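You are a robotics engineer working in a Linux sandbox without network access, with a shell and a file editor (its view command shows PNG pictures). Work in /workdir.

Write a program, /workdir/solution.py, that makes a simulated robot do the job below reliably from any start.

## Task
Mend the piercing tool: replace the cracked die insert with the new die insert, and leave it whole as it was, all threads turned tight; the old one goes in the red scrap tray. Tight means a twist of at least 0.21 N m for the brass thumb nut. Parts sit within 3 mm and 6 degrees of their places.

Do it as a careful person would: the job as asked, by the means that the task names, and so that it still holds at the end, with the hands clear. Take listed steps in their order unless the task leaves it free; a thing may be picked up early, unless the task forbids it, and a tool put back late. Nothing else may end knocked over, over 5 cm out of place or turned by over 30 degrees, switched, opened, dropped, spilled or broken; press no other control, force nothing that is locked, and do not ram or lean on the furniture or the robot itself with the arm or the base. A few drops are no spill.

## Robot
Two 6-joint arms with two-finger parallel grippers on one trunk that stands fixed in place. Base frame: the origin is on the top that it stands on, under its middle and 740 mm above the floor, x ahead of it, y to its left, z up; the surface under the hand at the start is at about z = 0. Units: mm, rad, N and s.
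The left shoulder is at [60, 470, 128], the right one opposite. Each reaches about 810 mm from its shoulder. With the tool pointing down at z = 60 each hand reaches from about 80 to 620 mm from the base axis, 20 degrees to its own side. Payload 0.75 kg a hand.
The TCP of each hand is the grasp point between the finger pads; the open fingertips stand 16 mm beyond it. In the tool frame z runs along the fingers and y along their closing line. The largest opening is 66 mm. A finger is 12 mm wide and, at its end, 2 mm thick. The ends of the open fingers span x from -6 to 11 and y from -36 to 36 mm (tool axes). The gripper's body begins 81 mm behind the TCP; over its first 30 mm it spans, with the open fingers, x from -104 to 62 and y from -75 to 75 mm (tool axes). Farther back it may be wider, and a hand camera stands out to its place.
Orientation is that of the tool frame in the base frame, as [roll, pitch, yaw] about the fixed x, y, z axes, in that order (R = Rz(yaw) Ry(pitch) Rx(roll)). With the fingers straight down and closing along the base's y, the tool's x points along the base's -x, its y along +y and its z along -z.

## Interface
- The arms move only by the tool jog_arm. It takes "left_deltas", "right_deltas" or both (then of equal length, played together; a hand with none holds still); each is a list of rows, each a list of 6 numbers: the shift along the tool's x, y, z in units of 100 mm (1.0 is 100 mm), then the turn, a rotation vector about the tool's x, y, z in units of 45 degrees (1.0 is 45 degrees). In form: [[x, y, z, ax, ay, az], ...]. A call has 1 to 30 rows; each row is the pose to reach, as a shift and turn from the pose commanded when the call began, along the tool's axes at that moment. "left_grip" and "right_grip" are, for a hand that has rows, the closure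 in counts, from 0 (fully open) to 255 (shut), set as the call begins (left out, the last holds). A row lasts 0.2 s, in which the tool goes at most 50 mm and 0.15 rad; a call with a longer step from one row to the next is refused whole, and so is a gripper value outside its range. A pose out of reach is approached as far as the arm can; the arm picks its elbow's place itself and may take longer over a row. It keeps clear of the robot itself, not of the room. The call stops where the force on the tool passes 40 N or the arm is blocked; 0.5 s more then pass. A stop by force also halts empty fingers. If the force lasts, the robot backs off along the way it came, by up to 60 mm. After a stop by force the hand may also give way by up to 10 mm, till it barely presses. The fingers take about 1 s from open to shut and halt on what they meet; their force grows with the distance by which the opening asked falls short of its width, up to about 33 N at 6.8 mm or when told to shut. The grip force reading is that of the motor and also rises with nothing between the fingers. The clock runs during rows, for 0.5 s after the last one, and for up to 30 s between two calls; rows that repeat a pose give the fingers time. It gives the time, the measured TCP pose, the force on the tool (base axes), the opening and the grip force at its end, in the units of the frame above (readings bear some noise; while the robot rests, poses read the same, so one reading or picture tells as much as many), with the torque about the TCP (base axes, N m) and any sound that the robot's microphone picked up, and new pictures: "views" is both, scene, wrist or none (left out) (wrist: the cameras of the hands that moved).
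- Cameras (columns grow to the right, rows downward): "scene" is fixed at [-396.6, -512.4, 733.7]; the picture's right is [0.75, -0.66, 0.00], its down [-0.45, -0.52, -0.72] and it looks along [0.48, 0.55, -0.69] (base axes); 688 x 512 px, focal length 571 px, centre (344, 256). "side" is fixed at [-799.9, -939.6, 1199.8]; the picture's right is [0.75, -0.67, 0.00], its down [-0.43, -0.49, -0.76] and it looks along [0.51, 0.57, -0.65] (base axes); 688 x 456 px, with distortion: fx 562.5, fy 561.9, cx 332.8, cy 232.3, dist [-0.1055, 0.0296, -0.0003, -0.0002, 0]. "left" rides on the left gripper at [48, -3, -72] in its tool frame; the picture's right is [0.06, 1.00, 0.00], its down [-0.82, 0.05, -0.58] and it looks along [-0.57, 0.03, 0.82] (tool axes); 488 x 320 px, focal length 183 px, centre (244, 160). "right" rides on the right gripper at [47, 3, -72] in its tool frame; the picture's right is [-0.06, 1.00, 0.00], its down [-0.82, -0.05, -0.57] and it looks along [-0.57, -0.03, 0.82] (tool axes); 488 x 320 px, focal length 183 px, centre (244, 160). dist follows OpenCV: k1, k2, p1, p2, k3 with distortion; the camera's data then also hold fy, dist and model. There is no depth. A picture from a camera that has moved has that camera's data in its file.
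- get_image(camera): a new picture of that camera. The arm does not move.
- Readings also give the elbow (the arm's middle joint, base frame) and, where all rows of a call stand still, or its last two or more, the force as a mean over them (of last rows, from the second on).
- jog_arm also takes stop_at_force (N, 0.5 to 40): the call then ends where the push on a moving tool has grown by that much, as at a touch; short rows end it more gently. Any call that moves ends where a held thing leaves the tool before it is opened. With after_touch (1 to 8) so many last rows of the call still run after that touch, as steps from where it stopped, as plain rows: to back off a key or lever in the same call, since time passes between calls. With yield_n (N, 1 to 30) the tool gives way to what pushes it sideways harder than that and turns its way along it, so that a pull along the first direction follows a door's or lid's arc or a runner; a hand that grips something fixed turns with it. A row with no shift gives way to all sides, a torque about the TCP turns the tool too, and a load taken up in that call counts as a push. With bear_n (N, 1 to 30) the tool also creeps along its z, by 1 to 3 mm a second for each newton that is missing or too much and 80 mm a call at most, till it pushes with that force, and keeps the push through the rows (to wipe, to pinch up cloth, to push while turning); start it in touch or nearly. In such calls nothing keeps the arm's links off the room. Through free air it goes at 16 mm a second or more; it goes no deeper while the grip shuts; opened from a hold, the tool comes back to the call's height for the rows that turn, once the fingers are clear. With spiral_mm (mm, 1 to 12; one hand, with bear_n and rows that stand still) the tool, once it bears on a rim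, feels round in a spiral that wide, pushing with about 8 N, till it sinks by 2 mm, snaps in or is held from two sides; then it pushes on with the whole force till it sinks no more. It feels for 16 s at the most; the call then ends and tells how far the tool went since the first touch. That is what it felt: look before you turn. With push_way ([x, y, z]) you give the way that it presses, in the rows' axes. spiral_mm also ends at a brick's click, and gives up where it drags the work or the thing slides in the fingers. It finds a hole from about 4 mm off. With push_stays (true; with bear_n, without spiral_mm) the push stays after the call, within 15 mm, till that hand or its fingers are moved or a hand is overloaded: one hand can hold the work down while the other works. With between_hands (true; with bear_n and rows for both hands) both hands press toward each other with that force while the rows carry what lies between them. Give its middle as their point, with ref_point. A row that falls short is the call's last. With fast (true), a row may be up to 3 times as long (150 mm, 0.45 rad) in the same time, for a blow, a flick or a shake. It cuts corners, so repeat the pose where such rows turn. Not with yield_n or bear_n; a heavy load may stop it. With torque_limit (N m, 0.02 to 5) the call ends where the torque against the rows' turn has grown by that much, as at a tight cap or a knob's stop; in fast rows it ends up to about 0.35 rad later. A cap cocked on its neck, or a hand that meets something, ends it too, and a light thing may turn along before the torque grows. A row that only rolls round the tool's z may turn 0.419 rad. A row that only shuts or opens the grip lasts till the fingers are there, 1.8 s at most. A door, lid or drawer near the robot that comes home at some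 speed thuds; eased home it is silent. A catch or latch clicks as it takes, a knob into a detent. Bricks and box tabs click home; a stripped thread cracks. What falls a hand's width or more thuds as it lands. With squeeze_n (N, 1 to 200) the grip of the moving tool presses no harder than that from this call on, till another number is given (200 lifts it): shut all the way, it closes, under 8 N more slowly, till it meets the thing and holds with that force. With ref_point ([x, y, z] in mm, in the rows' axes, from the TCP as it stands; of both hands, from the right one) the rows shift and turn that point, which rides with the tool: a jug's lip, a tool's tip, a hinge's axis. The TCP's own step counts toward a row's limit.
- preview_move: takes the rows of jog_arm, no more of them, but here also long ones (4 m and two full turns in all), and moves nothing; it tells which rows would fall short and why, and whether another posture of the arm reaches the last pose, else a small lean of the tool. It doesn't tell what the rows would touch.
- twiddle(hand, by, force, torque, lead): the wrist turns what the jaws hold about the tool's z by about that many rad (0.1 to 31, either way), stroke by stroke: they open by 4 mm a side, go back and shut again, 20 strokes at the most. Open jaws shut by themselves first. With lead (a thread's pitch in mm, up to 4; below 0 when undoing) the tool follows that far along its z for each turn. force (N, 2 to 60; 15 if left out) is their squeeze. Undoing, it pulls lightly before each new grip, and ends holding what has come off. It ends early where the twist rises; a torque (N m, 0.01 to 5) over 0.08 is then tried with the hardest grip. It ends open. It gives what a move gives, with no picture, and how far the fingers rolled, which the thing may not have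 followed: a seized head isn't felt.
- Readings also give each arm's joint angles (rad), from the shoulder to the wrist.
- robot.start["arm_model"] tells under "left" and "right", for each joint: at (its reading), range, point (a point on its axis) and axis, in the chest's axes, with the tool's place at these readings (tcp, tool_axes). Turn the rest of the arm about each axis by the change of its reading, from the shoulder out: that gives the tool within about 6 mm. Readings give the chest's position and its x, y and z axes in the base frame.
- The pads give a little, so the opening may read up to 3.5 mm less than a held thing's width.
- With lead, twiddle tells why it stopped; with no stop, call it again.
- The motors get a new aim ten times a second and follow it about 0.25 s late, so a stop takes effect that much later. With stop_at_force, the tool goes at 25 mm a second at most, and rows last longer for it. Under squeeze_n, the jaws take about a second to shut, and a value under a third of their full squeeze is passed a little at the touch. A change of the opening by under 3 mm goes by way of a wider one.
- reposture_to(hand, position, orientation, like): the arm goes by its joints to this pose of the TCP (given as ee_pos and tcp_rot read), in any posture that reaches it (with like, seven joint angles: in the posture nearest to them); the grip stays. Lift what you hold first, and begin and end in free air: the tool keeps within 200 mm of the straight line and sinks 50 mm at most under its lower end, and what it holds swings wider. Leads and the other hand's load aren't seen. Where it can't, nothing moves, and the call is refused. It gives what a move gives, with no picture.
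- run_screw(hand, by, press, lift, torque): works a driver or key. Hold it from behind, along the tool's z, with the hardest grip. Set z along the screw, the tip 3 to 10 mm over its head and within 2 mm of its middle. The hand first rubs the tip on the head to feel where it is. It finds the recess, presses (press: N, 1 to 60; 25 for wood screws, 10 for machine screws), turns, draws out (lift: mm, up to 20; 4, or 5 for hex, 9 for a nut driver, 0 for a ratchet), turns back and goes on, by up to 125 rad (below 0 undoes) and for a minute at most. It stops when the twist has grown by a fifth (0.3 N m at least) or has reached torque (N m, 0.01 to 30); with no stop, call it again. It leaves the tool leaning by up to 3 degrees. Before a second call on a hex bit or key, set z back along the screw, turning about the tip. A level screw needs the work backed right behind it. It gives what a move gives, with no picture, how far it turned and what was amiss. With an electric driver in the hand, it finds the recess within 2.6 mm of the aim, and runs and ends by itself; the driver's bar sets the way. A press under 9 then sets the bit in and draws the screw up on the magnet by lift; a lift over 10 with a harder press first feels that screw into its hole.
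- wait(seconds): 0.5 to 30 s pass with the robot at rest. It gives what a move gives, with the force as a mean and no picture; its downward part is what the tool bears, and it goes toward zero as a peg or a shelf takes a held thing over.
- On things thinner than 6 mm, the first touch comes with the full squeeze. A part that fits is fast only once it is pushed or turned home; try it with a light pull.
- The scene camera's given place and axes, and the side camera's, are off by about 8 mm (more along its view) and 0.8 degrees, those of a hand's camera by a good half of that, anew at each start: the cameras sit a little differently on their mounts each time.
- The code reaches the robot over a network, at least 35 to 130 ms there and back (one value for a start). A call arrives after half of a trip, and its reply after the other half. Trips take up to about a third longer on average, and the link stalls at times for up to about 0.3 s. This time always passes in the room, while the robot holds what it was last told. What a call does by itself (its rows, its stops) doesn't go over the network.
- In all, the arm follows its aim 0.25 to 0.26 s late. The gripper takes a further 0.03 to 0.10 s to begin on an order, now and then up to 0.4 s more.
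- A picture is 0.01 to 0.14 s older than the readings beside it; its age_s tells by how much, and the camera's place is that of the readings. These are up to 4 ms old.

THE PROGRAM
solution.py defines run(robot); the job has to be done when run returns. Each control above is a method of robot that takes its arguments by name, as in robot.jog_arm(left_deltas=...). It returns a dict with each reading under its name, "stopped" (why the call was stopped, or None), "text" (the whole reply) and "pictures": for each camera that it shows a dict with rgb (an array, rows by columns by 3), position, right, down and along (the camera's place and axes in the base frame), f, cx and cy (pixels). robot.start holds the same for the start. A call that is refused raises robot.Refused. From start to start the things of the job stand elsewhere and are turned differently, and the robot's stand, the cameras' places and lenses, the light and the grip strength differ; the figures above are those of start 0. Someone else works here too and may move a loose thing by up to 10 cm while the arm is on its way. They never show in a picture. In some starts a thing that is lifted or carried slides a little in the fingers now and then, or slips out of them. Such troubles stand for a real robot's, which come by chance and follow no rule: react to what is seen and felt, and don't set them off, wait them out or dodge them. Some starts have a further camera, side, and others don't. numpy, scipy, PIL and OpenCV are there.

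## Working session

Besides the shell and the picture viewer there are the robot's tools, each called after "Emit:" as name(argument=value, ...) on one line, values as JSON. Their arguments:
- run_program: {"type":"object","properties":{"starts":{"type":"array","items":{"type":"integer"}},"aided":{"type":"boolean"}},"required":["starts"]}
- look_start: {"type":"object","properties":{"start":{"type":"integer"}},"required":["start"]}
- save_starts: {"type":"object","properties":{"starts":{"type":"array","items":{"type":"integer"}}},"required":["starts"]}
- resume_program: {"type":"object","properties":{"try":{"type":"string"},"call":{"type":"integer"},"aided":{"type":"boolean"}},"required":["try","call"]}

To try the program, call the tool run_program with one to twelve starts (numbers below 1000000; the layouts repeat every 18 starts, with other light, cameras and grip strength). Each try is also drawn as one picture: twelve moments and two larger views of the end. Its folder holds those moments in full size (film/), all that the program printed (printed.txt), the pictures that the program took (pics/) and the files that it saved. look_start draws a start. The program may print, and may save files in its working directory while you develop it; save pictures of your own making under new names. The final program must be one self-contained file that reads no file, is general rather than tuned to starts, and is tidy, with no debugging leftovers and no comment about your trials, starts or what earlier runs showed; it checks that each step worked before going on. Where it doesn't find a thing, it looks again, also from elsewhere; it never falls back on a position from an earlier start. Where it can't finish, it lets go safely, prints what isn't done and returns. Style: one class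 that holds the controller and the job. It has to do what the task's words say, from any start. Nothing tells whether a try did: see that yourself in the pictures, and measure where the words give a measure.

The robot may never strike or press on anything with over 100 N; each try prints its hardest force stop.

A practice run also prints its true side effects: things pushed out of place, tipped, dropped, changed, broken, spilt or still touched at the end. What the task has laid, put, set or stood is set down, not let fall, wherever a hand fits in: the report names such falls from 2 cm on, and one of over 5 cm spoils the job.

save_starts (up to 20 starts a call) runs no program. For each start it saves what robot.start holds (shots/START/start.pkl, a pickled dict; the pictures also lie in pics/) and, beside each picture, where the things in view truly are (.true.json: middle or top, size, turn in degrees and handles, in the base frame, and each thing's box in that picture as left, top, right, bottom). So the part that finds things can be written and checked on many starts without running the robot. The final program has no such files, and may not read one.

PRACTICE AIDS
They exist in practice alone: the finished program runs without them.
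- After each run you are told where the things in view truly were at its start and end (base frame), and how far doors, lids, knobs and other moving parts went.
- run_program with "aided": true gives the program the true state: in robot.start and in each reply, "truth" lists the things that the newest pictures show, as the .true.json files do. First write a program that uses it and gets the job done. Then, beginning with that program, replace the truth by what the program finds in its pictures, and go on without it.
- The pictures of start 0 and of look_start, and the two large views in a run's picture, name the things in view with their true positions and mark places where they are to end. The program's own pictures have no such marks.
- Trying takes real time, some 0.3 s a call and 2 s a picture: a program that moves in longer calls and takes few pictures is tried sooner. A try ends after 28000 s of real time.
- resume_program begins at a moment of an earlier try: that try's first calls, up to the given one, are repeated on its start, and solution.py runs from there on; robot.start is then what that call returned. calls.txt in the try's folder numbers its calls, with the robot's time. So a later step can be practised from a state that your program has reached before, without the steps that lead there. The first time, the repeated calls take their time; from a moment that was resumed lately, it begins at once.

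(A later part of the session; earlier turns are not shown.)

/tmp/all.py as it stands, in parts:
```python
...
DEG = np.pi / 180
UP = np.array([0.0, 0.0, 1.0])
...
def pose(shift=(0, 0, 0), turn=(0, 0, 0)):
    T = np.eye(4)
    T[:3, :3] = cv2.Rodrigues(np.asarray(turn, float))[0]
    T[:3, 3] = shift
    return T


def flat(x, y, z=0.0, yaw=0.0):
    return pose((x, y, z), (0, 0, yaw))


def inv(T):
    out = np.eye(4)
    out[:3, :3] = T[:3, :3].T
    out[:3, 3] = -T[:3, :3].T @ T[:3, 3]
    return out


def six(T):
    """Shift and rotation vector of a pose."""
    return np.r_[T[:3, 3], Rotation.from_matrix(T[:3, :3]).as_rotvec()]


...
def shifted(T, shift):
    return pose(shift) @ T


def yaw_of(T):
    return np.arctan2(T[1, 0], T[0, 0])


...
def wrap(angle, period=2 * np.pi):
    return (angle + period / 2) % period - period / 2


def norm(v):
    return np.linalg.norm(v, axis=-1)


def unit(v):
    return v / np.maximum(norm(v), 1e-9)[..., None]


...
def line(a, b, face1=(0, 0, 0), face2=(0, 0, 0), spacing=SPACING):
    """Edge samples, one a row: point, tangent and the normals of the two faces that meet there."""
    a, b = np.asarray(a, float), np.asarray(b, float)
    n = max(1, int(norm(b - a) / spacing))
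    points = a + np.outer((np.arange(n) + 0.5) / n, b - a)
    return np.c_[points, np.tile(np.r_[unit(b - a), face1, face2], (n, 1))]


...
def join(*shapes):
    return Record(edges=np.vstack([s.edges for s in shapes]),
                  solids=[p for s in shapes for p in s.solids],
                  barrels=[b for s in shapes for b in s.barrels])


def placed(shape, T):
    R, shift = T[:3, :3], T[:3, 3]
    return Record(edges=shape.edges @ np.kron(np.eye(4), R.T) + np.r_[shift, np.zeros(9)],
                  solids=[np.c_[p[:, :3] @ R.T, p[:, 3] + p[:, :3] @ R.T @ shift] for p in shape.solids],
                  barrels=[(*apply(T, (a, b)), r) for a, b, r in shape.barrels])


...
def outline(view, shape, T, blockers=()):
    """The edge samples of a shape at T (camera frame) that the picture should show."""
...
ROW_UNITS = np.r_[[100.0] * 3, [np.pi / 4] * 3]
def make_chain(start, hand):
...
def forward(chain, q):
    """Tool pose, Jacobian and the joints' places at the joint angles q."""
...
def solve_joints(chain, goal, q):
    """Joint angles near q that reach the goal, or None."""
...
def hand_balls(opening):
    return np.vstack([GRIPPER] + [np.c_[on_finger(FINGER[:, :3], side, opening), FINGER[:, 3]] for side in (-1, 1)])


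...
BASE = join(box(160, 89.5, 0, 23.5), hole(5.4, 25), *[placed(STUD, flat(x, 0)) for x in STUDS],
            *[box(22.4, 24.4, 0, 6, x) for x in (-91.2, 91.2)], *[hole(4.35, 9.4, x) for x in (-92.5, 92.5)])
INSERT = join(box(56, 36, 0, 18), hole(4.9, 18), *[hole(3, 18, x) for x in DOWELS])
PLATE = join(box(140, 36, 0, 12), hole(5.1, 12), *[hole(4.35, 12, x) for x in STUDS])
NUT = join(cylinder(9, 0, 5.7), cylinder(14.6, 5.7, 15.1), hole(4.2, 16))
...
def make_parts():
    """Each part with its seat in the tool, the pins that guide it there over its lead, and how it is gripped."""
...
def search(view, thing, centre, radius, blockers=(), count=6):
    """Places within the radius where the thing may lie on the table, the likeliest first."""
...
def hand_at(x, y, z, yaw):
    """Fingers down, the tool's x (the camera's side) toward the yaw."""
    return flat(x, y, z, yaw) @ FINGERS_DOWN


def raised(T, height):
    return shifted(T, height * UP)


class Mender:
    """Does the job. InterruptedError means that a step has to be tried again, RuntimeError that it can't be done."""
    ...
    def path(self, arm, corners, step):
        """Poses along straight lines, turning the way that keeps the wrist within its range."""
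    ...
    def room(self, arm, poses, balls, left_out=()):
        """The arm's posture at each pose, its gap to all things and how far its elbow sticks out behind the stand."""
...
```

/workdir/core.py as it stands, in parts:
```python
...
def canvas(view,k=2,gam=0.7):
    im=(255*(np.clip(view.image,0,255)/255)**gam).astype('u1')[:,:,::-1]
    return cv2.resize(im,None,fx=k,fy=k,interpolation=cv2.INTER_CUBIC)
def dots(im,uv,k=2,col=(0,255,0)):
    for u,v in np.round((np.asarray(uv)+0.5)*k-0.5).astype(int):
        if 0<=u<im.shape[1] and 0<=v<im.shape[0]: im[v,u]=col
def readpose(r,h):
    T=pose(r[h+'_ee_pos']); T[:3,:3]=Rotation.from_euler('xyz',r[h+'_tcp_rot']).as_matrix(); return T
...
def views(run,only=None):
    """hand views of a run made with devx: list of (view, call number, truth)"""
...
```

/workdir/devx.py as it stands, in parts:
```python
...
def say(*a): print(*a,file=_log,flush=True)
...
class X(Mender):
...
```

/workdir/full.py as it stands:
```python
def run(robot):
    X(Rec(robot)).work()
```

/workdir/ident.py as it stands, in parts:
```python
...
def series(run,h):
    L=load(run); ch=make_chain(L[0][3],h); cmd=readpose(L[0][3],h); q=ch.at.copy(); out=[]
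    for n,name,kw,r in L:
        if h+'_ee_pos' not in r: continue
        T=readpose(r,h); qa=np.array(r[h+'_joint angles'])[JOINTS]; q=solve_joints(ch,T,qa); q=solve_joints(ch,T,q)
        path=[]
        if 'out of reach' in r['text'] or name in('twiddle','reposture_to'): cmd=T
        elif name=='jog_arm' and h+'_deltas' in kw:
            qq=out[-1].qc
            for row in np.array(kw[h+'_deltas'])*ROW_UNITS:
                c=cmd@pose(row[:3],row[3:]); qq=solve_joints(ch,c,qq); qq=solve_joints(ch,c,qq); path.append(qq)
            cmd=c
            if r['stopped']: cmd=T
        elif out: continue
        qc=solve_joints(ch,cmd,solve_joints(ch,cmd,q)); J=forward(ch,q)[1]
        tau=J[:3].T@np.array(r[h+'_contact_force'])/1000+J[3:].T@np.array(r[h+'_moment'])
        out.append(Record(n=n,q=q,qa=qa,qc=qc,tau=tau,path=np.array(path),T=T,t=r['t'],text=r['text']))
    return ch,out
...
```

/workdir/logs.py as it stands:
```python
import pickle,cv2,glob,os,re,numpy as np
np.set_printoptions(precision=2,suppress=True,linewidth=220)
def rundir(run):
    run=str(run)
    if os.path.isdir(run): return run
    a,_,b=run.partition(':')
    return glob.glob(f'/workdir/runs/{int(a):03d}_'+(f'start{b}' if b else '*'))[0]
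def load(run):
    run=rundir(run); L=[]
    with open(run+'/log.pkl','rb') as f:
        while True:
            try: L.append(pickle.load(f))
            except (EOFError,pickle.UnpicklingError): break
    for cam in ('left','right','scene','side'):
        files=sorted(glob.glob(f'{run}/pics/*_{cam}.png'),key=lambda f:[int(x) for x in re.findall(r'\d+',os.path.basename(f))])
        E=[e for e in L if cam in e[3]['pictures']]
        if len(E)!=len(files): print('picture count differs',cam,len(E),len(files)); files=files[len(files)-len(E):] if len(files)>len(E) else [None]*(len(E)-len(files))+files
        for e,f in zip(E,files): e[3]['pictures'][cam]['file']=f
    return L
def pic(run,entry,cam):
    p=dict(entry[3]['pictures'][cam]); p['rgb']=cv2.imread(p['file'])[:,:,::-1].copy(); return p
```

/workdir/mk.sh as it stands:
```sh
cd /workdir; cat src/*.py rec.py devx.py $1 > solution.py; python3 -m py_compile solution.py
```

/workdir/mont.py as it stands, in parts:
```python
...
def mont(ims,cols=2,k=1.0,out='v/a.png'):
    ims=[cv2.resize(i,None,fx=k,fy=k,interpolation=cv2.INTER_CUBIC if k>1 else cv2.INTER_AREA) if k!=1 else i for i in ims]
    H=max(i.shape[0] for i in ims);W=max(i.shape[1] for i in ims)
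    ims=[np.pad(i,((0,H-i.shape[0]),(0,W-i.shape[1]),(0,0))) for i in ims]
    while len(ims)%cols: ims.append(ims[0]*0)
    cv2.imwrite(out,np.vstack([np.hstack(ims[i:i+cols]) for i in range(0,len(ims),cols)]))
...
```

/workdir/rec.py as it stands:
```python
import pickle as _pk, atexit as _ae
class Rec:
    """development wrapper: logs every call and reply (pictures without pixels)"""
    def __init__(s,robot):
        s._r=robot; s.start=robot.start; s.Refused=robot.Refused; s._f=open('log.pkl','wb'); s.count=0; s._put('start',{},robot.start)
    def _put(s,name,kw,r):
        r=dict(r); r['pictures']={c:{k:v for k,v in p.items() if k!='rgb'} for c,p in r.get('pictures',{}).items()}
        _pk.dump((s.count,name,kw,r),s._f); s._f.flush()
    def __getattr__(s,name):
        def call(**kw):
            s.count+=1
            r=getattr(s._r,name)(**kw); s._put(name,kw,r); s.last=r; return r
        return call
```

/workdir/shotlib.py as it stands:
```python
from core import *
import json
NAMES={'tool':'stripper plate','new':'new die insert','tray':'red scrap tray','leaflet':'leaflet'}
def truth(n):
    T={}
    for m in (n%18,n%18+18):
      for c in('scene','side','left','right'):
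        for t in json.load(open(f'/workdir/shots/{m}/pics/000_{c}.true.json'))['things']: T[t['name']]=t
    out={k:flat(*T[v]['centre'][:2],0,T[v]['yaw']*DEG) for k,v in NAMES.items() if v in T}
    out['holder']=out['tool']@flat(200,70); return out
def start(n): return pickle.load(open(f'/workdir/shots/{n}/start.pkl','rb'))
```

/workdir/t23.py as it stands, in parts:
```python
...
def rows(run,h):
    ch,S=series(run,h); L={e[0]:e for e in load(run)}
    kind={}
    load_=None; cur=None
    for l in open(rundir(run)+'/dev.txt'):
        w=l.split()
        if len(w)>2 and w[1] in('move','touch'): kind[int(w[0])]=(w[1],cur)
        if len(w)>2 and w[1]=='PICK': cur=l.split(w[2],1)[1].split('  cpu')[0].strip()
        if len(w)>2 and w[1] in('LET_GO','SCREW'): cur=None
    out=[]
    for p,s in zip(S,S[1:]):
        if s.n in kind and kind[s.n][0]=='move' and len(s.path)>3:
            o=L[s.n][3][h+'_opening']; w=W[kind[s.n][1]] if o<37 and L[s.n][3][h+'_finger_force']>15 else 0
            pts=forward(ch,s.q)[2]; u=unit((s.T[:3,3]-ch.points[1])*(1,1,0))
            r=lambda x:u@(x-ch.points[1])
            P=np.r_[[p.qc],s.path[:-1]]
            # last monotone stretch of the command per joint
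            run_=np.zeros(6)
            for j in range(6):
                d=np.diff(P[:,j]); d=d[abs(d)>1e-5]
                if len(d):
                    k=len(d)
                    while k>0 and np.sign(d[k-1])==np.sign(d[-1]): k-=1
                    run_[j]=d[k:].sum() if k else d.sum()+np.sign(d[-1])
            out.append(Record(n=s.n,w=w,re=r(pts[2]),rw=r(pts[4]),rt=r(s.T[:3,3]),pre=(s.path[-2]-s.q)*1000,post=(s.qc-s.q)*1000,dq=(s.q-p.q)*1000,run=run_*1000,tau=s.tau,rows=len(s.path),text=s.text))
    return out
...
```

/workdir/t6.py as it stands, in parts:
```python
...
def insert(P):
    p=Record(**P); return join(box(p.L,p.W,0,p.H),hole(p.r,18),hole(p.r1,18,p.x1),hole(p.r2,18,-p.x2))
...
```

```bash
cd /workdir; awk '/BRING stripper/{f=1} f{print; if(++n>26) exit}' runs/016_start17/dev.txt | cut -c1-210
```

```text
216 BRING stripper plate None cpu 44
216 PICK left stripper plate  cpu 44
216 REST right cpu 44
216 TRAVEL left (0.0 0.0 110.0 | 0.0) cpu 44
     217 move l 21 (0.0 0.0 110.0 | 0.0) miss [-0.1  1.1  0.9 -0.2  0.2 -0.2] Fz -7 o 65.9
     218 look l 0.98 388 [-0.1  0.5 -0.3 -0.2 -0.  -0. ]
     219 move l 4 (0.0 0.0 87.0 | -0.0) miss [ 0.9 -1.1  6.4 -0.4  0.5  0.1] Fz 1 o 49.9
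     220 look l 0.94 347 [ 0.1 -0.2  0.1 -0.   0.1  0.1]
     221 move l 6 (0.0 0.0 69.0 | -0.0) miss [ 0.2  0.7  1.7 -0.2  0.1  0.3] Fz -1 o 49.9
     222 move l 2 (0.0 0.0 65.0 | 0.0) miss [-0.1 -1.1  0.5  0.1  0.2  0. ] Fz -1 o 49.9
     223 move l 1 (0.0 0.0 65.0 | -0.0) miss [ 0.4 -1.4  0.5 -0.2 -0.  -0. ] Fz 0 o 49.9
     225 touch l 5 (0.2 -0.1 73.6 | -0.0) miss [ 0.7  0.5 -4.   0.3 -0.3 -0.1] Fz -13 o 35.8
     226 touch l 17 (0.2 -0.1 73.6 | -0.0) miss [ 0.5 -0.4  0.7  0.1 -0.2  0.1] Fz -4 o 35.8
     227 touch l 6 (0.2 -0.1 82.6 | -0.0) miss [ 0.7  0.5 -1.3  0.2 -0.5  0.1] Fz -8 o 35.8
     228 touch l 7 (0.2 -0.1 91.6 | -0.0) miss [ 0.7  0.6 -5.5  0.1 -0.6 -0.1] Fz -14 o 35.8
     229 touch l 17 (0.2 -0.1 91.6 | -0.0) miss [ 1.  -0.6 -3.5  0.  -0.5  0.1] Fz -1 o 35.8
     230 touch l 8 (0.2 -0.1 100.6 | -0.0) miss [ 0.   0.1 -1.9  0.2 -0.4  0. ] Fz -4 o 35.8
     231 move l 3 (0.2 -0.1 113.6 | -0.0) miss [ 0.6 -0.4 -7.3  0.  -0.7 -0.1] Fz -0 o 35.8
     232 look l 1.00 115 [-0.1  0.5  0.  -0.2 -0.1  0. ]
       held 0.92 186 [-0.2  0.  -0.1 -0.1  0.2 -0. ] at [-0.3  0.  18.4] TRUE [181.0, -49.0, 94.0] yaw -90.0 tilt 1
232 PUT left None False cpu 44
232 TRAVEL left (125.4 -90.0 60.4 | -0.0) cpu 44
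     233 move l 10 (125.4 -90.0 60.4 | -0.0) miss [-0.1  0.2  2.5  0.5  0.6  0.4] Fz -2 o 35.8
     234 look l 0.95 138 [ 1.6  0.6  1.6  0.1 -0.1 -0.3]
       held 0.96 194 [ 0.  -0.   0.3  0.1 -0.3  0.1] at [-0.3 -0.  18.7] TRUE [270.0, 74.0, 51.0] yaw -90.0 tilt 1
234 SET_DOWN left (125.0 -90.0 0.0 | 0.0) cpu 45
     235 move l 6 (125.3 -90.0 26.7 | 0.1) miss [ 0.2  0.5  1.5  0.  -0.  -0.1] Fz -5 o 35.8
```

```bash
cd /workdir; cat > t24.py <<'E'
from shotlib import *
for n in range(0,36,3):
    s=start(n); o=''
    for h in('left','right'):
        ch=make_chain(s,h); T=readpose(s,h); q=solve_joints(ch,T,ch.at); J=forward(ch,q)[1]
        tilt=np.cross(T[:3,2],-UP); a=J[3:,1]
        T0=forward(ch,q+np.eye(6)[1]*(tilt@a))[0]
        o+=' | r %.0f tilt along j2 %.1f other %.1f z %.1f -> %.1f yaw %.1f'%(norm((T[:3,3]-ch.points[1])[:2]),1000*tilt@a,1000*tilt@np.cross(UP,a),T[2,3],T0[2,3],yaw_of(T)/DEG)
    print(n,o)
E
python3 t24.py; python3 - <<'E'
import sys; sys.path.insert(0,'/workdir')
from logs import *
for run in('16:0','16:17'):
    L=load(run); k=0
    for n,name,kw,r in L:
        if (r.get('stopped') or 'out of reach' in r.get('text','')) and k<2:
            k+=1; print(n,r['stopped'],[l for l in r['text'].split('\n') if not l.startswith(('left_','right_','chest','truth'))])
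E
```

```text
0  | r 478 tilt along j2 -14.4 other -0.2 z 270.9 -> 277.8 yaw 179.9 | r 381 tilt along j2 -8.9 other 0.3 z 267.6 -> 271.0 yaw -180.0
3  | r 447 tilt along j2 -12.7 other 1.0 z 242.6 -> 248.2 yaw 179.8 | r 395 tilt along j2 -11.1 other -0.1 z 286.6 -> 291.0 yaw -180.0
6  | r 440 tilt along j2 -13.9 other -0.5 z 242.9 -> 249.0 yaw 179.9 | r 450 tilt along j2 -11.1 other 0.3 z 243.2 -> 248.2 yaw -179.9
9  | r 484 tilt along j2 -14.3 other 1.8 z 241.6 -> 248.5 yaw 179.9 | r 402 tilt along j2 -12.6 other -1.4 z 283.3 -> 288.4 yaw -180.0
12  | r 448 tilt along j2 -11.1 other -0.2 z 243.2 -> 248.2 yaw 179.9 | r 450 tilt along j2 -11.1 other 0.3 z 242.3 -> 247.3 yaw -180.0
15  | r 344 tilt along j2 -10.6 other 0.4 z 266.3 -> 269.9 yaw 179.9 | r 482 tilt along j2 -14.4 other 0.3 z 270.6 -> 277.5 yaw 180.0
18  | r 441 tilt along j2 -11.7 other 0.9 z 292.8 -> 297.9 yaw 179.9 | r 368 tilt along j2 -9.7 other -0.4 z 281.5 -> 285.1 yaw -179.9
21  | r 453 tilt along j2 -12.7 other 0.9 z 242.3 -> 248.0 yaw 180.0 | r 375 tilt along j2 -9.6 other -0.6 z 243.9 -> 247.5 yaw 180.0
24  | r 409 tilt along j2 -13.9 other -0.2 z 242.8 -> 248.5 yaw 179.9 | r 419 tilt along j2 -12.6 other -1.2 z 243.2 -> 248.5 yaw -180.0
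27  | r 447 tilt along j2 -13.0 other 0.5 z 291.1 -> 296.9 yaw 179.9 | r 339 tilt along j2 -9.8 other -1.9 z 321.9 -> 325.2 yaw -180.0
30  | r 440 tilt along j2 -12.7 other 1.1 z 243.5 -> 249.1 yaw 179.9 | r 413 tilt along j2 -12.7 other 0.8 z 290.2 -> 295.4 yaw 179.9
33  | r 338 tilt along j2 -10.1 other -3.3 z 244.2 -> 247.6 yaw 179.9 | r 476 tilt along j2 -14.9 other -1.1 z 241.7 -> 248.8 yaw 180.0
267 None ['t: 521.7', "right hand out of reach, approached as far as the arm can: row 2 (row 2: the arm would meet the robot's body; short by 5.0 mm and 0.017 rad)", "right joints allow a turn about the tool's z of: [0.873, 0.0]"]
269 None ['t: 522.6', "right hand out of reach, approached as far as the arm can: row 1 (row 1: the arm would meet the robot's body; short by 8.0 mm and 0.017 rad)", "right joints allow a turn about the tool's z of: [0.873, 0.0]"]
422 stopped in row 14 (right hand): the torque grew by the amount asked; the commanded pose is now the measured one ['t: 782.6', "right joints allow a turn about the tool's z of: [4.189, -1.745]", 'stopped in row 14 (right hand): the torque grew by the amount asked; the commanded pose is now the measured one']
444 stopped in row 3 (right hand): the torque grew by the amount asked; the commanded pose is now the measured one ['t: 801.4', "right joints allow a turn about the tool's z of: [5.061, -0.873]", 'stopped in row 3 (right hand): the torque grew by the amount asked; the commanded pose is now the measured one']
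```

```bash
cd /workdir; python3 - <<'E'
s=open('ident.py').read()
s=s.replace("q=ch.at.copy(); out=[]","q=solve_joints(ch,cmd,ch.at); out=[]; cmd=forward(ch,q+np.eye(6)[1]*(np.cross(cmd[:3,2],-UP)@forward(ch,q)[1][3:,1]))[0]; cmd=hand_at(*cmd[:3,3]+1.5*UP,np.pi)")
open('ident.py','w').write(s)
s=open('t23.py').read()
s=s.replace("rows=len(s.path),","rows=len(s.path),q=s.q,J=forward(ch,s.q)[1],")
open('t23.py','w').write(s)
E
cat > t25.py <<'E'
from t23 import *
ims=[]
D={(run,h):rows(run,h) for run in sys.argv[1:] for h in('left','right')}
for j in range(6):
  row=[]
  for key,R in D.items():
    G=[x for x in R if abs(x.dq[j])>5 and np.sign(x.dq[j])==np.sign(x.run[j]) and abs(x.run[j])>(60 if j==1 else 30) and 'out of' not in x.text]
    im=np.full((140,200,3),255,'u1'); lo,hi=[(-10,10),(-75,10),(-25,15),(-12,12),(-12,12),(-12,12)][j]
    for v in range(-70,20,10 if j in(1,2) else 5):
        y=int(139-(v-lo)/(hi-lo)*139); cv2.line(im,(0,y),(200,y),(215,215,215) if v else (120,120,120))
    for x in G:
        tq=-x.J[2,j]*(9+x.w)/1000 if j in(1,2) else x.rt/80
        cv2.circle(im,(int(tq/7.5*200),int(139-(x.pre[j]-lo)/(hi-lo)*139)),2,(0,0,255) if x.dq[j]>0 else (255,0,0),-1 if x.w<2 else 1)
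    cv2.putText(im,'%s %s j%d'%(key[0],key[1][0],j+1),(0,10),0,.35,(0,0,0)); im[-1]=0; im[:,-1]=0; ims.append(im)
mont(ims,len(D))
E
python3 t25.py 16:17 16:0 16:16
```

```text
(no output)
```

View /workdir/v/a.png

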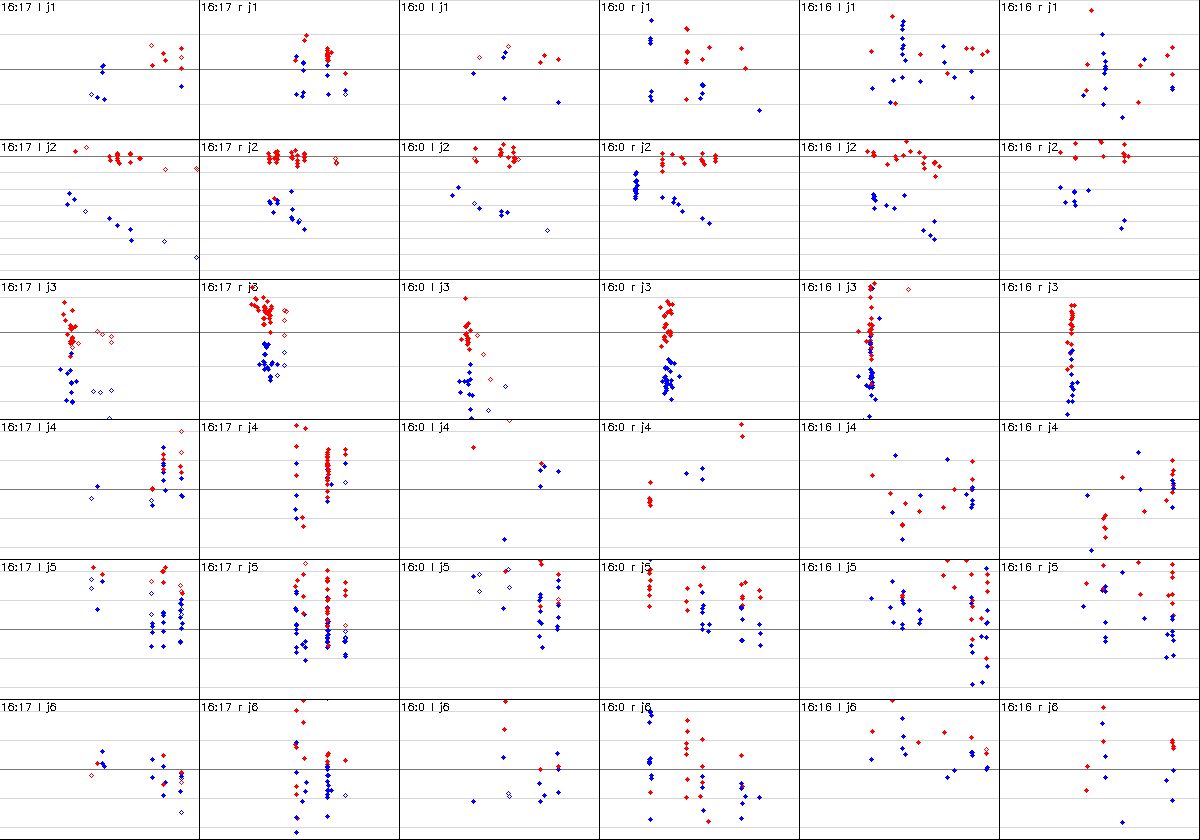

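```bash
cd /workdir; cat > t26.py <<'E'
from t23 import *
ims=[]
D={k:rows(*k) for k in [('16:17','right'),('16:16','left'),('16:17','left')]}
B=np.array([3,0,7.7,4,4,4])
for j in range(6):
  for key,R in D.items():
    im=np.full((120,400,3),255,'u1'); lo,hi=-20,20
    for v in range(-20,20,5):
        y=int(119-(v-lo)/(hi-lo)*119); cv2.line(im,(0,y),(400,y),(215,215,215) if v else (120,120,120))
    for i,x in enumerate(R):
        if abs(x.dq[j])>3 and np.sign(x.dq[j])==np.sign(x.run[j]):
            tq=-x.J[2,j]*(9+x.w)/1000; s=np.sign(x.dq[j])
            y=x.pre[j]-s*B[j]-(j==1)*(s*(2+3.9*tq)-4.6*tq)+(j==2)*2*tq
            cv2.circle(im,(int(i/len(R)*400),int(119-(y-lo)/(hi-lo)*119)),2,(0,0,255) if s>0 else (255,0,0),-1 if x.w<2 else 1)
        if x.rows>14: cv2.line(im,(int(i/len(R)*400),112),(int(i/len(R)*400),119),(0,160,0))
    cv2.putText(im,'%s %s j%d'%(key[0],key[1][0],j+1),(0,10),0,.35,(0,0,0)); im[-1]=0; im[:,-1]=0; ims.append(im)
mont(ims,len(D))
E
python3 t26.py
```

```text
(no output)
```

View /workdir/v/a.png

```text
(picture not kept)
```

```bash
cd /workdir
python3 - <<'E'
from shotlib import *
for n in range(18):
    t=truth(n); T=t['new']; d=[norm(T[:2,3]-(60,s*470)) for s in(1,-1)]; i=np.argmin(d); b=np.arctan2((470,-470)[i]-T[1,3],60-T[0,3])
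    print(n,T[:2,3],'d %.0f %.0f'%tuple(d),'long axis vs bearing %.0f'%(wrap(yaw_of(T)-b,np.pi)/DEG),'mast %.0f'%norm(T[:2,3]),'| tray',t['tray'][:2,3],'holder',t['holder'][:2,3])
E
grep -n "BRING new" -A14 runs/016_start0/dev.txt | cut -c1-200 | head -20
```

```text
0 [   9. -334.] d 806 145 long axis vs bearing 25 mast 334 | tray [130. 260.] holder [ 200. -200.]
1 [217. 155.] d 352 644 long axis vs bearing 30 mast 267 | tray [ 120. -210.] holder [ 50. 250.]
2 [  96. -181.] d 652 291 long axis vs bearing 73 mast 205 | tray [180. 210.] holder [ 250. -250.]
3 [  23. -293.] d 764 181 long axis vs bearing -44 mast 294 | tray [130. 260.] holder [ 200. -200.]
4 [ 116. -321.] d 793 159 long axis vs bearing -56 mast 341 | tray [130. 260.] holder [ 200. -200.]
5 [  40. -213.] d 683 258 long axis vs bearing -54 mast 217 | tray [180. 210.] holder [ 250. -250.]
6 [  27. -194.] d 665 278 long axis vs bearing 31 mast 196 | tray [130. 260.] holder [ 200. -200.]
7 [  54. -264.] d 734 206 long axis vs bearing 23 mast 269 | tray [130. 260.] holder [ 200. -200.]
8 [ 128. -231.] d 704 248 long axis vs bearing -6 mast 264 | tray [130. 260.] holder [ 200. -200.]
9 [  82. -107.] d 577 364 long axis vs bearing 9 mast 135 | tray [180. 210.] holder [ 250. -250.]
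10 [292. -82.] d 599 452 long axis vs bearing -43 mast 303 | tray [180. 210.] holder [ 250. -250.]
11 [ 216. -300.] d 786 231 long axis vs bearing -88 mast 370 | tray [180. 260.] holder [ 250. -200.]
12 [  -1. -207.] d 680 270 long axis vs bearing 75 mast 207 | tray [130. 260.] holder [ 200. -200.]
13 [ 109. -228.] d 700 247 long axis vs bearing -32 mast 253 | tray [180. 210.] holder [ 250. -250.]
14 [  41. -150.] d 620 321 long axis vs bearing -35 mast 156 | tray [180. 260.] holder [ 250. -200.]
15 [261. 173.] d 359 674 long axis vs bearing -20 mast 313 | tray [ 120. -210.] holder [ 50. 250.]
16 [426. 193.] d 459 757 long axis vs bearing -51 mast 468 | tray [ 370. -260.] holder [300. 200.]
17 [  50. -152.] d 622 318 long axis vs bearing -87 mast 160 | tray [180. 210.] holder [ 250. -250.]
329:261 BRING new die insert piercing tool cpu 44
330-261 PICK right new die insert  cpu 44
331-261 REST left cpu 44
332-261 TRAVEL left (401.1 -237.8 190.0 | 77.3) cpu 44
333-     262 move l 16 (401.1 -237.8 190.0 | 77.3) miss [-2.4  1.7 -3.5  0.7  0.4 -0. ] Fz -4 o 65.8
334-262 TRAVEL right (-334.3 122.8 66.4 | -134.0) cpu 44
335-     265 move r 50 (-334.3 122.8 66.4 | -134.0) miss [-2.2 -3.8 -4.9 -1.6  1.1 -0.2] Fz -0 o 66.0
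336-     266 look r 0.00 0 None
337-       measure new die insert True 0.88 181 [-2.  -1.3 -0.   0.   0.1  0.1] (14.1 -334.6 1.3 | 136.7) TRUE [9.0, -334.0, 9.0] yaw -44.0 tilt 0
338-   # 267 ["right hand out of reach, approached as far as the arm can: row 2 (row 2: the arm would meet the robot's body; short by 5.0 mm and 0.017 rad)"]
339-     267 move r 3 (-334.7 120.4 43.3 | -134.0) miss [-1.4 -1.8 10.1 -1.3  1.1 -0.2] Fz 9 o 49.9
340-     268 look r 0.00 0 None
341-       measure new die insert True 0.91 188 [ 0.   0.3  0.1  0.  -0.1  0.1] (13.9 -334.8 1.4 | 136.9) TRUE [9.0, -334.0, 9.0] yaw -44.0 tilt 0
342-   # 269 ["right hand out of reach, approached as far as the arm can: row 1 (row 1: the arm would meet the robot's body; short by 8.0 mm and 0.017 rad)"]
343-     269 move r 6 (-334.8 120.6 25.4 | -133.8) miss [-1.3 -2.1 27.5 -1.3  1.3 -0.4] Fz 9 o 49.9
```

```bash
cd /workdir; ls runs/016_start0/film; python3 - <<'E'
from core import *
V=[v for v in views('16:0',range(255,268))]
print([v.n for v in V])
import glob
F=sorted(glob.glob('runs/016_start0/film/*'))
mont([canvas(v,1) for v in V[-2:]],2)
E
```

```text
00_0s.png
01_40s.png
02_91s.png
03_115s.png
04_153s.png
05_216s.png
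06_273s.png
07_380s.png
08_471s.png
09_558s.png
10_696s.png
11_739s.png
[261, 266]
```

View /workdir/v/a.png

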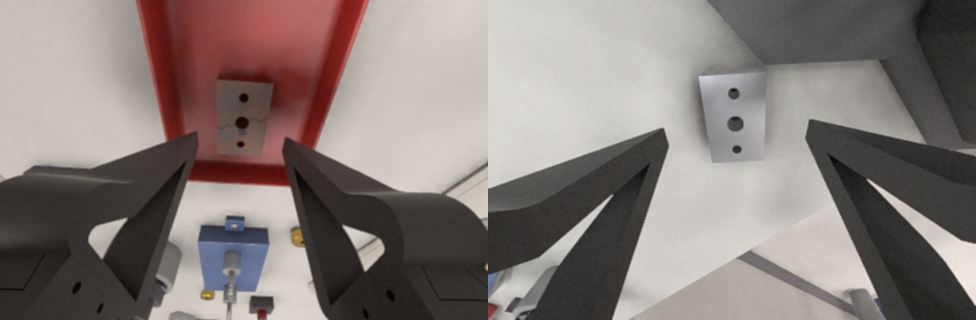

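```bash
cd /workdir; cat > exp10.py <<'E'
def run(robot):
    m=X(Rec(robot)); arm=m.arms[1]; import re
    here=arm.read; shown=0
    for r in (130,145,160,180,205,230):
        line_=''
        for lean in (0,15,30):
            line_+=' |'
            for turn in (-150,-90,-56,-25,0,25,56,90,150):
                b=100*DEG
                P=[flat(*arm.shoulder[:2],0,b)@hand_at(r,0,z,np.pi+turn*DEG)@pose(turn=(0,lean*DEG*np.sign(np.cos(turn*DEG)+.01),0)) for z in (150,100,70,45,30,20,10)]
                t=m.robot.preview_move(right_deltas=[(six(inv(here)@T)/ROW_UNITS).tolist() for T in P])
                if shown<3 and (turn==25 and lean!=15): print({k:(v if k=='text' else type(v)) for k,v in t.items()}); shown+=1
                say(r,lean,turn,t['text'])
                rows=sorted({int(x) for x in re.findall(r'row (\d+)',t['text'])})
                line_+=' %s'%(rows[0] if rows else '.')
        print(r,line_)
E
./mk.sh exp10.py
```

```text
(no output)
```

Emit:
run_program(starts=[0], aided=true)

```text
start 0: the program ran to its end; ended at 9 s after 162 calls; force stops 0; side effects: none; picture: runs/017_start0/film.png
truly, at the start (base frame, mm): new die insert middle [9.0, -334.0, 9.0], turned -44.0 degrees; stripper plate middle [130.0, 0.0, 53.0], turned -90.0 degrees; piercing punch middle [130.0, 0.0, 68.0], turned -90.0 degrees; spacer bush middle [130.0, 55.0, 36.0], turned -90.0 degrees; spacer bush middle [130.0, -55.0, 36.0], turned -90.0 degrees; brass thumb nut middle [130.0, 55.0, 67.0], turned -90.0 degrees; brass thumb nut middle [130.0, -55.0, 67.0], turned -90.0 degrees; cracked die insert middle [130.0, 0.0, 34.0], turned -90.0 degrees; leaflet middle [428.0, 74.0, 133.0], turned -107.0 degrees; red scrap tray middle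 [130.0, 260.0, 15.0], turned -90.0 degrees
truly, at the end (base frame, mm): new die insert middle [9.0, -334.0, 9.0], turned -44.0 degrees; stripper plate middle [130.0, 0.0, 53.0], turned -90.0 degrees; piercing punch middle [130.0, 0.0, 68.0], turned -90.0 degrees; spacer bush middle [130.0, 55.0, 36.0], turned -90.0 degrees; spacer bush middle [130.0, -55.0, 36.0], turned -90.0 degrees; brass thumb nut middle [130.0, 55.0, 67.0], turned -90.0 degrees; brass thumb nut middle [130.0, -55.0, 67.0], turned -90.0 degrees; cracked die insert middle [130.0, 0.0, 34.0], turned -90.0 degrees; leaflet middle [428.0, 74.0, 133.0], turned -107.0 degrees; red scrap tray middle [130.0, 260.0, 15.0], turned -90.0 degrees
{'stopped': <class 'NoneType'>, 'text': "right hand would fall short: row 2, 3, 4, 5, 6, 7 (row 2: the arm would meet the robot's body; short by 5.0 mm and 0.0 rad; no clear posture reaches the last pose from here; it does with the tool turned by [-0.436, -0.297, -0.017] rad about the base axes)", 'right hand would fall short': <class 'str'>, 'truth': <class 'list'>, 'pictures': <class 'dict'>}
{'stopped': <class 'NoneType'>, 'text': "right hand would fall short: row 3, 4, 5, 6, 7 (row 3: the arm would meet the robot's body; short by 33.0 mm and 0.0 rad; another posture of the arm reaches the last pose)", 'right hand would fall short': <class 'str'>, 'truth': <class 'list'>, 'pictures': <class 'dict'>}
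130  | 2 2 2 4 5 2 2 1 1 | 2 2 2 . . 3 2 1 1 | 2 2 2 3 . 3 2 1 1
{'stopped': <class 'NoneType'>, 'text': "right hand would fall short: row 4, 5, 6, 7 (row 4: the arm would meet the robot's body; short by 15.0 mm and 0.0 rad; no clear posture reaches the last pose from here; it does with the tool turned by [-0.209, -0.157, 0.0] rad about the base axes)", 'right hand would fall short': <class 'str'>, 'truth': <class 'list'>, 'pictures': <class 'dict'>}
145  | 4 2 3 7 7 4 2 1 1 | 6 2 3 . . . 2 1 1 | . 2 3 . . . 3 1 1
160  | 5 3 4 7 7 7 4 1 1 | . 4 . . . . 4 1 1 | . 4 . . . . . 1 1
180  | . 7 . . . . 7 1 1 | . 7 . . . . . 1 1 | . . . . . . . 1 1
205  | . . . . . . . 1 1 | . . . . . . . 1 1 | . . . . . . . 1 1
230  | . . . . . . . 1 1 | . . . . . . . 1 1 | . . . . . . . 1 1
```

```bash
cd /workdir; cat > exp10.py <<'E'
def run(robot):
    m=X(Rec(robot)); arm=m.arms[1]; import re
    here=arm.read; out=[]; rng=np.random.default_rng(0)
    m.leaflet.wanted=False
    for k in range(420):
        yaw=rng.uniform(-2.5,2.5); z=rng.uniform(18,110)
        if k%2:
            b=rng.uniform(-1.7,1.2); u=np.array([np.cos(b),np.sin(b)]); a,c=u*260,u*60; lean=0
        else:
            b=rng.uniform(.5,2); u=np.array([np.cos(b),np.sin(b)]); a,c=arm.shoulder[:2]+u*290,arm.shoulder[:2]+u*90; lean=rng.choice([0,15,30])*np.sign(np.cos(yaw)); z=rng.uniform(18,70)
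        home=arm.shoulder[:2]-(a+c)/2; yaw+=np.arctan2(home[1],home[0])
        P=[hand_at(*p,z,yaw)@pose(turn=(0,lean*DEG,0)) for p in np.linspace(a,c,24)]
        W=m.path(arm,[here,raised(P[0],150-z)],30); W=[W[int(i)] for i in np.linspace(0,len(W)-1,7)[1:]]
        try: t=m.robot.preview_move(right_deltas=[(six(inv(here)@T)/ROW_UNITS).tolist() for T in W+P])['text']
        except Exception as e: t='refused '+str(e)
        out.append((k%2,P,t))
    _pk.dump(out,open('prev.pkl','wb'))
E
./mk.sh exp10.py
```

```text
(no output)
```

Emit:
run_program(starts=[0], aided=true)

```text
start 0: the program ran to its end; ended at 26 s after 420 calls; force stops 0; side effects: none; picture: runs/018_start0/film.png
truly, at the start (base frame, mm): new die insert middle [9.0, -334.0, 9.0], turned -44.0 degrees; stripper plate middle [130.0, 0.0, 53.0], turned -90.0 degrees; piercing punch middle [130.0, 0.0, 68.0], turned -90.0 degrees; spacer bush middle [130.0, 55.0, 36.0], turned -90.0 degrees; spacer bush middle [130.0, -55.0, 36.0], turned -90.0 degrees; brass thumb nut middle [130.0, 55.0, 67.0], turned -90.0 degrees; brass thumb nut middle [130.0, -55.0, 67.0], turned -90.0 degrees; cracked die insert middle [130.0, 0.0, 34.0], turned -90.0 degrees; leaflet middle [428.0, 74.0, 133.0], turned -107.0 degrees; red scrap tray middle [130.0, 260.0, 15.0], turned -90.0 degrees
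truly, at the end (base frame, mm): new die insert middle [9.0, -334.0, 9.0], turned -44.0 degrees; stripper plate middle [130.0, 0.0, 53.0], turned -90.0 degrees; piercing punch middle [130.0, 0.0, 68.0], turned -90.0 degrees; spacer bush middle [130.0, 55.0, 36.0], turned -90.0 degrees; spacer bush middle [130.0, -55.0, 36.0], turned -90.0 degrees; brass thumb nut middle [130.0, 55.0, 67.0], turned -90.0 degrees; brass thumb nut middle [130.0, -55.0, 67.0], turned -90.0 degrees; cracked die insert middle [130.0, 0.0, 34.0], turned -90.0 degrees; leaflet middle [428.0, 74.0, 133.0], turned -107.0 degrees; red scrap tray middle [130.0, 260.0, 15.0], turned -90.0 degrees
```

```bash
cd /workdir; cat > t27.py <<'E'
from shotlib import *
import collections
out=pickle.load(open('runs/018_start0/prev.pkl','rb'))
m=Mender(Record(start=start(0))); arm=m.arms[1]; m.things=[]; 
import core; core.MARGIN=80
why=collections.Counter(); D=[]
for kind,P,t in out:
    g=re.search(r'\(row (\d+): (.*?); short by ([\d.]+)',t)
    if not g: why[t[:50]]+=1; continue
    i=int(g[1])-7; why[kind,g[2],i>0]+=1
    if i<1: continue
    T=shifted(P[i],unit((P[0]-P[-1])[:3,3])*min(float(g[3]),9)); b=m.room(arm,[T],hand_balls(66))
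    c=arm.shoulder[:2]*(1-kind); d=c-T[:2,3]
    D.append((kind,b.gap[0],wrap(yaw_of(T)-np.arctan2(d[1],d[0]))/DEG,norm(d),T[2,3],np.arccos(-T[2,2])/DEG,'body' in g[2]))
print(why); D=np.array(D); np.save('prev.npy',D)
ims=[]
for kind in(0,1):
  for col,lo,hi,st in((1,-40,60,10),(3,60,220,20)):
    im=np.full((250,400,3),255,'u1')
    for v in range(lo,hi,st): y=int(249-(v-lo)/(hi-lo)*249); cv2.line(im,(0,y),(400,y),(215,215,215)); cv2.putText(im,str(v),(0,y),0,.3,(0,0,0))
    for d in D[D[:,0]==kind]:
        k=(d[4]-18)/(92 if kind else 52); cv2.circle(im,(int(200+d[2]),int(249-(d[col]-lo)/(hi-lo)*249)),2+int(d[5]/14),(255*(1-k),0 if d[6] else 200,255*k),-1 if d[5]<1 else 1)
    ims.append(im)
mont(ims,2)
E
python3 t27.py
```

```text
Counter({(0, "the arm would meet the robot's body", True): 189, (1, 'the arm would meet the other arm', False): 112, (1, "the arm would meet the robot's body", True): 68, (0, 'joint 6 at its end (1 is at the shoulder)', False): 21, (1, 'joint 6 at its end (1 is at the shoulder)', False): 21, 'every row is in reach': 9})
```

View /workdir/v/a.png

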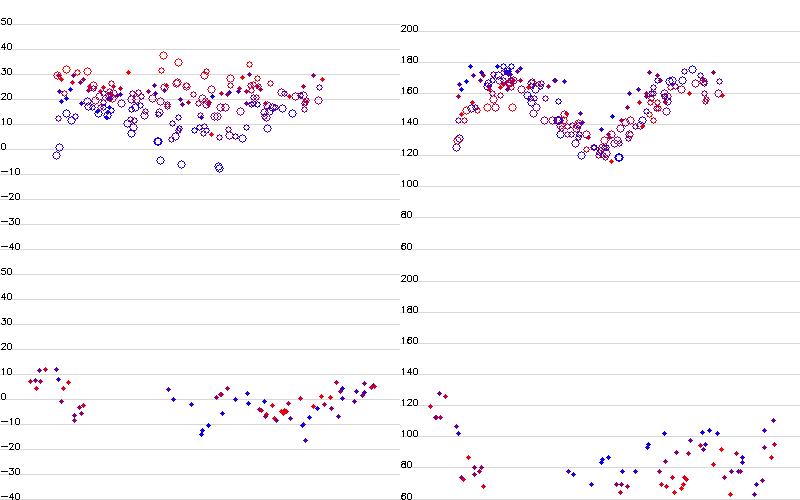

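```bash
cd /workdir; grep -n "SCREW first thumb nut 1" -A400 runs/016_start17/dev.txt | grep "look\|  nut " | cut -c1-150 | head -32; python3 - <<'E'
from core import *
import re
txt=open('runs/016_start17/dev.txt').read().split('SCREW first thumb nut 1')[1]
N=[int(x) for x in re.findall(r'(\d+) look',txt)]
punch,nuts,plate,old,new=make_parts()
sh=join(BASE,placed(PLATE,plate.seat),placed(INSERT,new.seat))
ims=[]
for v in views('16:17',[N[6]]):
    im=canvas(v,2); T=inv(v.T)@v.things['first thumb nut'][0]
    dots(im,outline(v,sh,inv(v.T)@v.tool,[(NUT,T)]).uv); dots(im,outline(v,NUT,T).uv,col=(0,0,255)); ims.append(im)
mont(ims,1)
E
```

```text
463-     349 look r 0.92 595 [-0.9  0.9  0.6 -0.4 -0.6  0.2]
465-     351 look r 0.80 531 [-0.6  0.5  0.5 -0.1 -0.7  0.1]
466-       nut 7.00 -> 8.29  0.89 89 TRUE [180.0, -105.0, 74.0] yaw 34.0 tilt 0
471-     359 look r 0.70 462 [-0.5  0.8  0.3 -0.3 -0.8  0.2]
472-       nut 7.00 -> 7.28  0.93 94 TRUE [180.0, -105.0, 74.0] yaw 139.0 tilt 0
477-     367 look r 0.68 451 [-0.5  0.8  0.3 -0.3 -0.8  0.3]
478-       nut 6.39 -> 6.38  0.89 91 TRUE [180.0, -105.0, 73.0] yaw -120.0 tilt 0
483-     375 look r 0.68 412 [-0.8  1.1  0.3 -0.5 -1.1  0.1]
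484-       nut 5.49 -> 5.31  0.87 88 TRUE [180.0, -105.0, 72.0] yaw -13.0 tilt 0
489-     383 look r 0.67 410 [-0.7  0.9  0.4 -0.5 -0.9  0.1]
490-       nut 4.42 -> 4.42  0.87 89 TRUE [180.0, -105.0, 71.0] yaw 95.0 tilt 0
493-     389 look r 0.68 416 [-0.6  0.8  0.5 -0.5 -0.8  0.1]
494-       nut 3.54 -> 3.60  0.89 90 TRUE [180.0, -105.0, 70.0] yaw -162.0 tilt 0
499-     397 look r 0.68 408 [-0.5  0.9  0.1 -0.5 -0.8  0.2]
500-       nut 2.72 -> 2.58  0.87 89 TRUE [180.0, -105.0, 69.0] yaw -44.0 tilt 0
504-     404 look r 0.65 392 [-0.3  0.7  0.2 -0.4 -0.7  0.1]
505-       nut 1.69 -> 1.79  0.90 91 TRUE [180.0, -105.0, 68.0] yaw 54.0 tilt 0
509-     411 look r 0.66 398 [-0.6  0.6  0.  -0.3 -0.7  0.1]
510-       nut 0.91 -> 0.82  0.91 93 TRUE [180.0, -105.0, 67.0] yaw 159.0 tilt 0
515-     419 look r 0.64 389 [-0.2  0.8  0.3 -0.3 -0.8  0.1]
516-       nut 0.42 -> 0.44  0.86 89 TRUE [180.0, -105.0, 67.0] yaw 52.0 tilt 0
538-     442 look r 0.63 387 [-0.3  0.9  0.2 -0.3 -0.6  0.1]
539-       nut 0.18 -> 0.45  0.85 87 TRUE [180.0, -105.0, 67.0] yaw -5.0 tilt 0
560-     464 look r 0.59 360 None
561-       nut 0.38 -> 0.30  0.90 90 TRUE [180.0, -105.0, 67.0] yaw -14.0 tilt 0
583-     487 look r 0.57 351 None
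584-       nut 0.22 -> 0.29  0.90 90 TRUE [180.0, -105.0, 67.0] yaw -17.0 tilt 0
606-     510 look r 0.58 355 None
607-       nut 0.21 -> -0.03  0.89 89 TRUE [180.0, -105.0, 67.0] yaw -19.0 tilt 0
629-     533 look r 0.54 331 None
630-       nut 0.00 -> -0.07  0.88 89 TRUE [180.0, -105.0, 67.0] yaw -21.0 tilt 0
653-     557 look r 0.57 339 None
```

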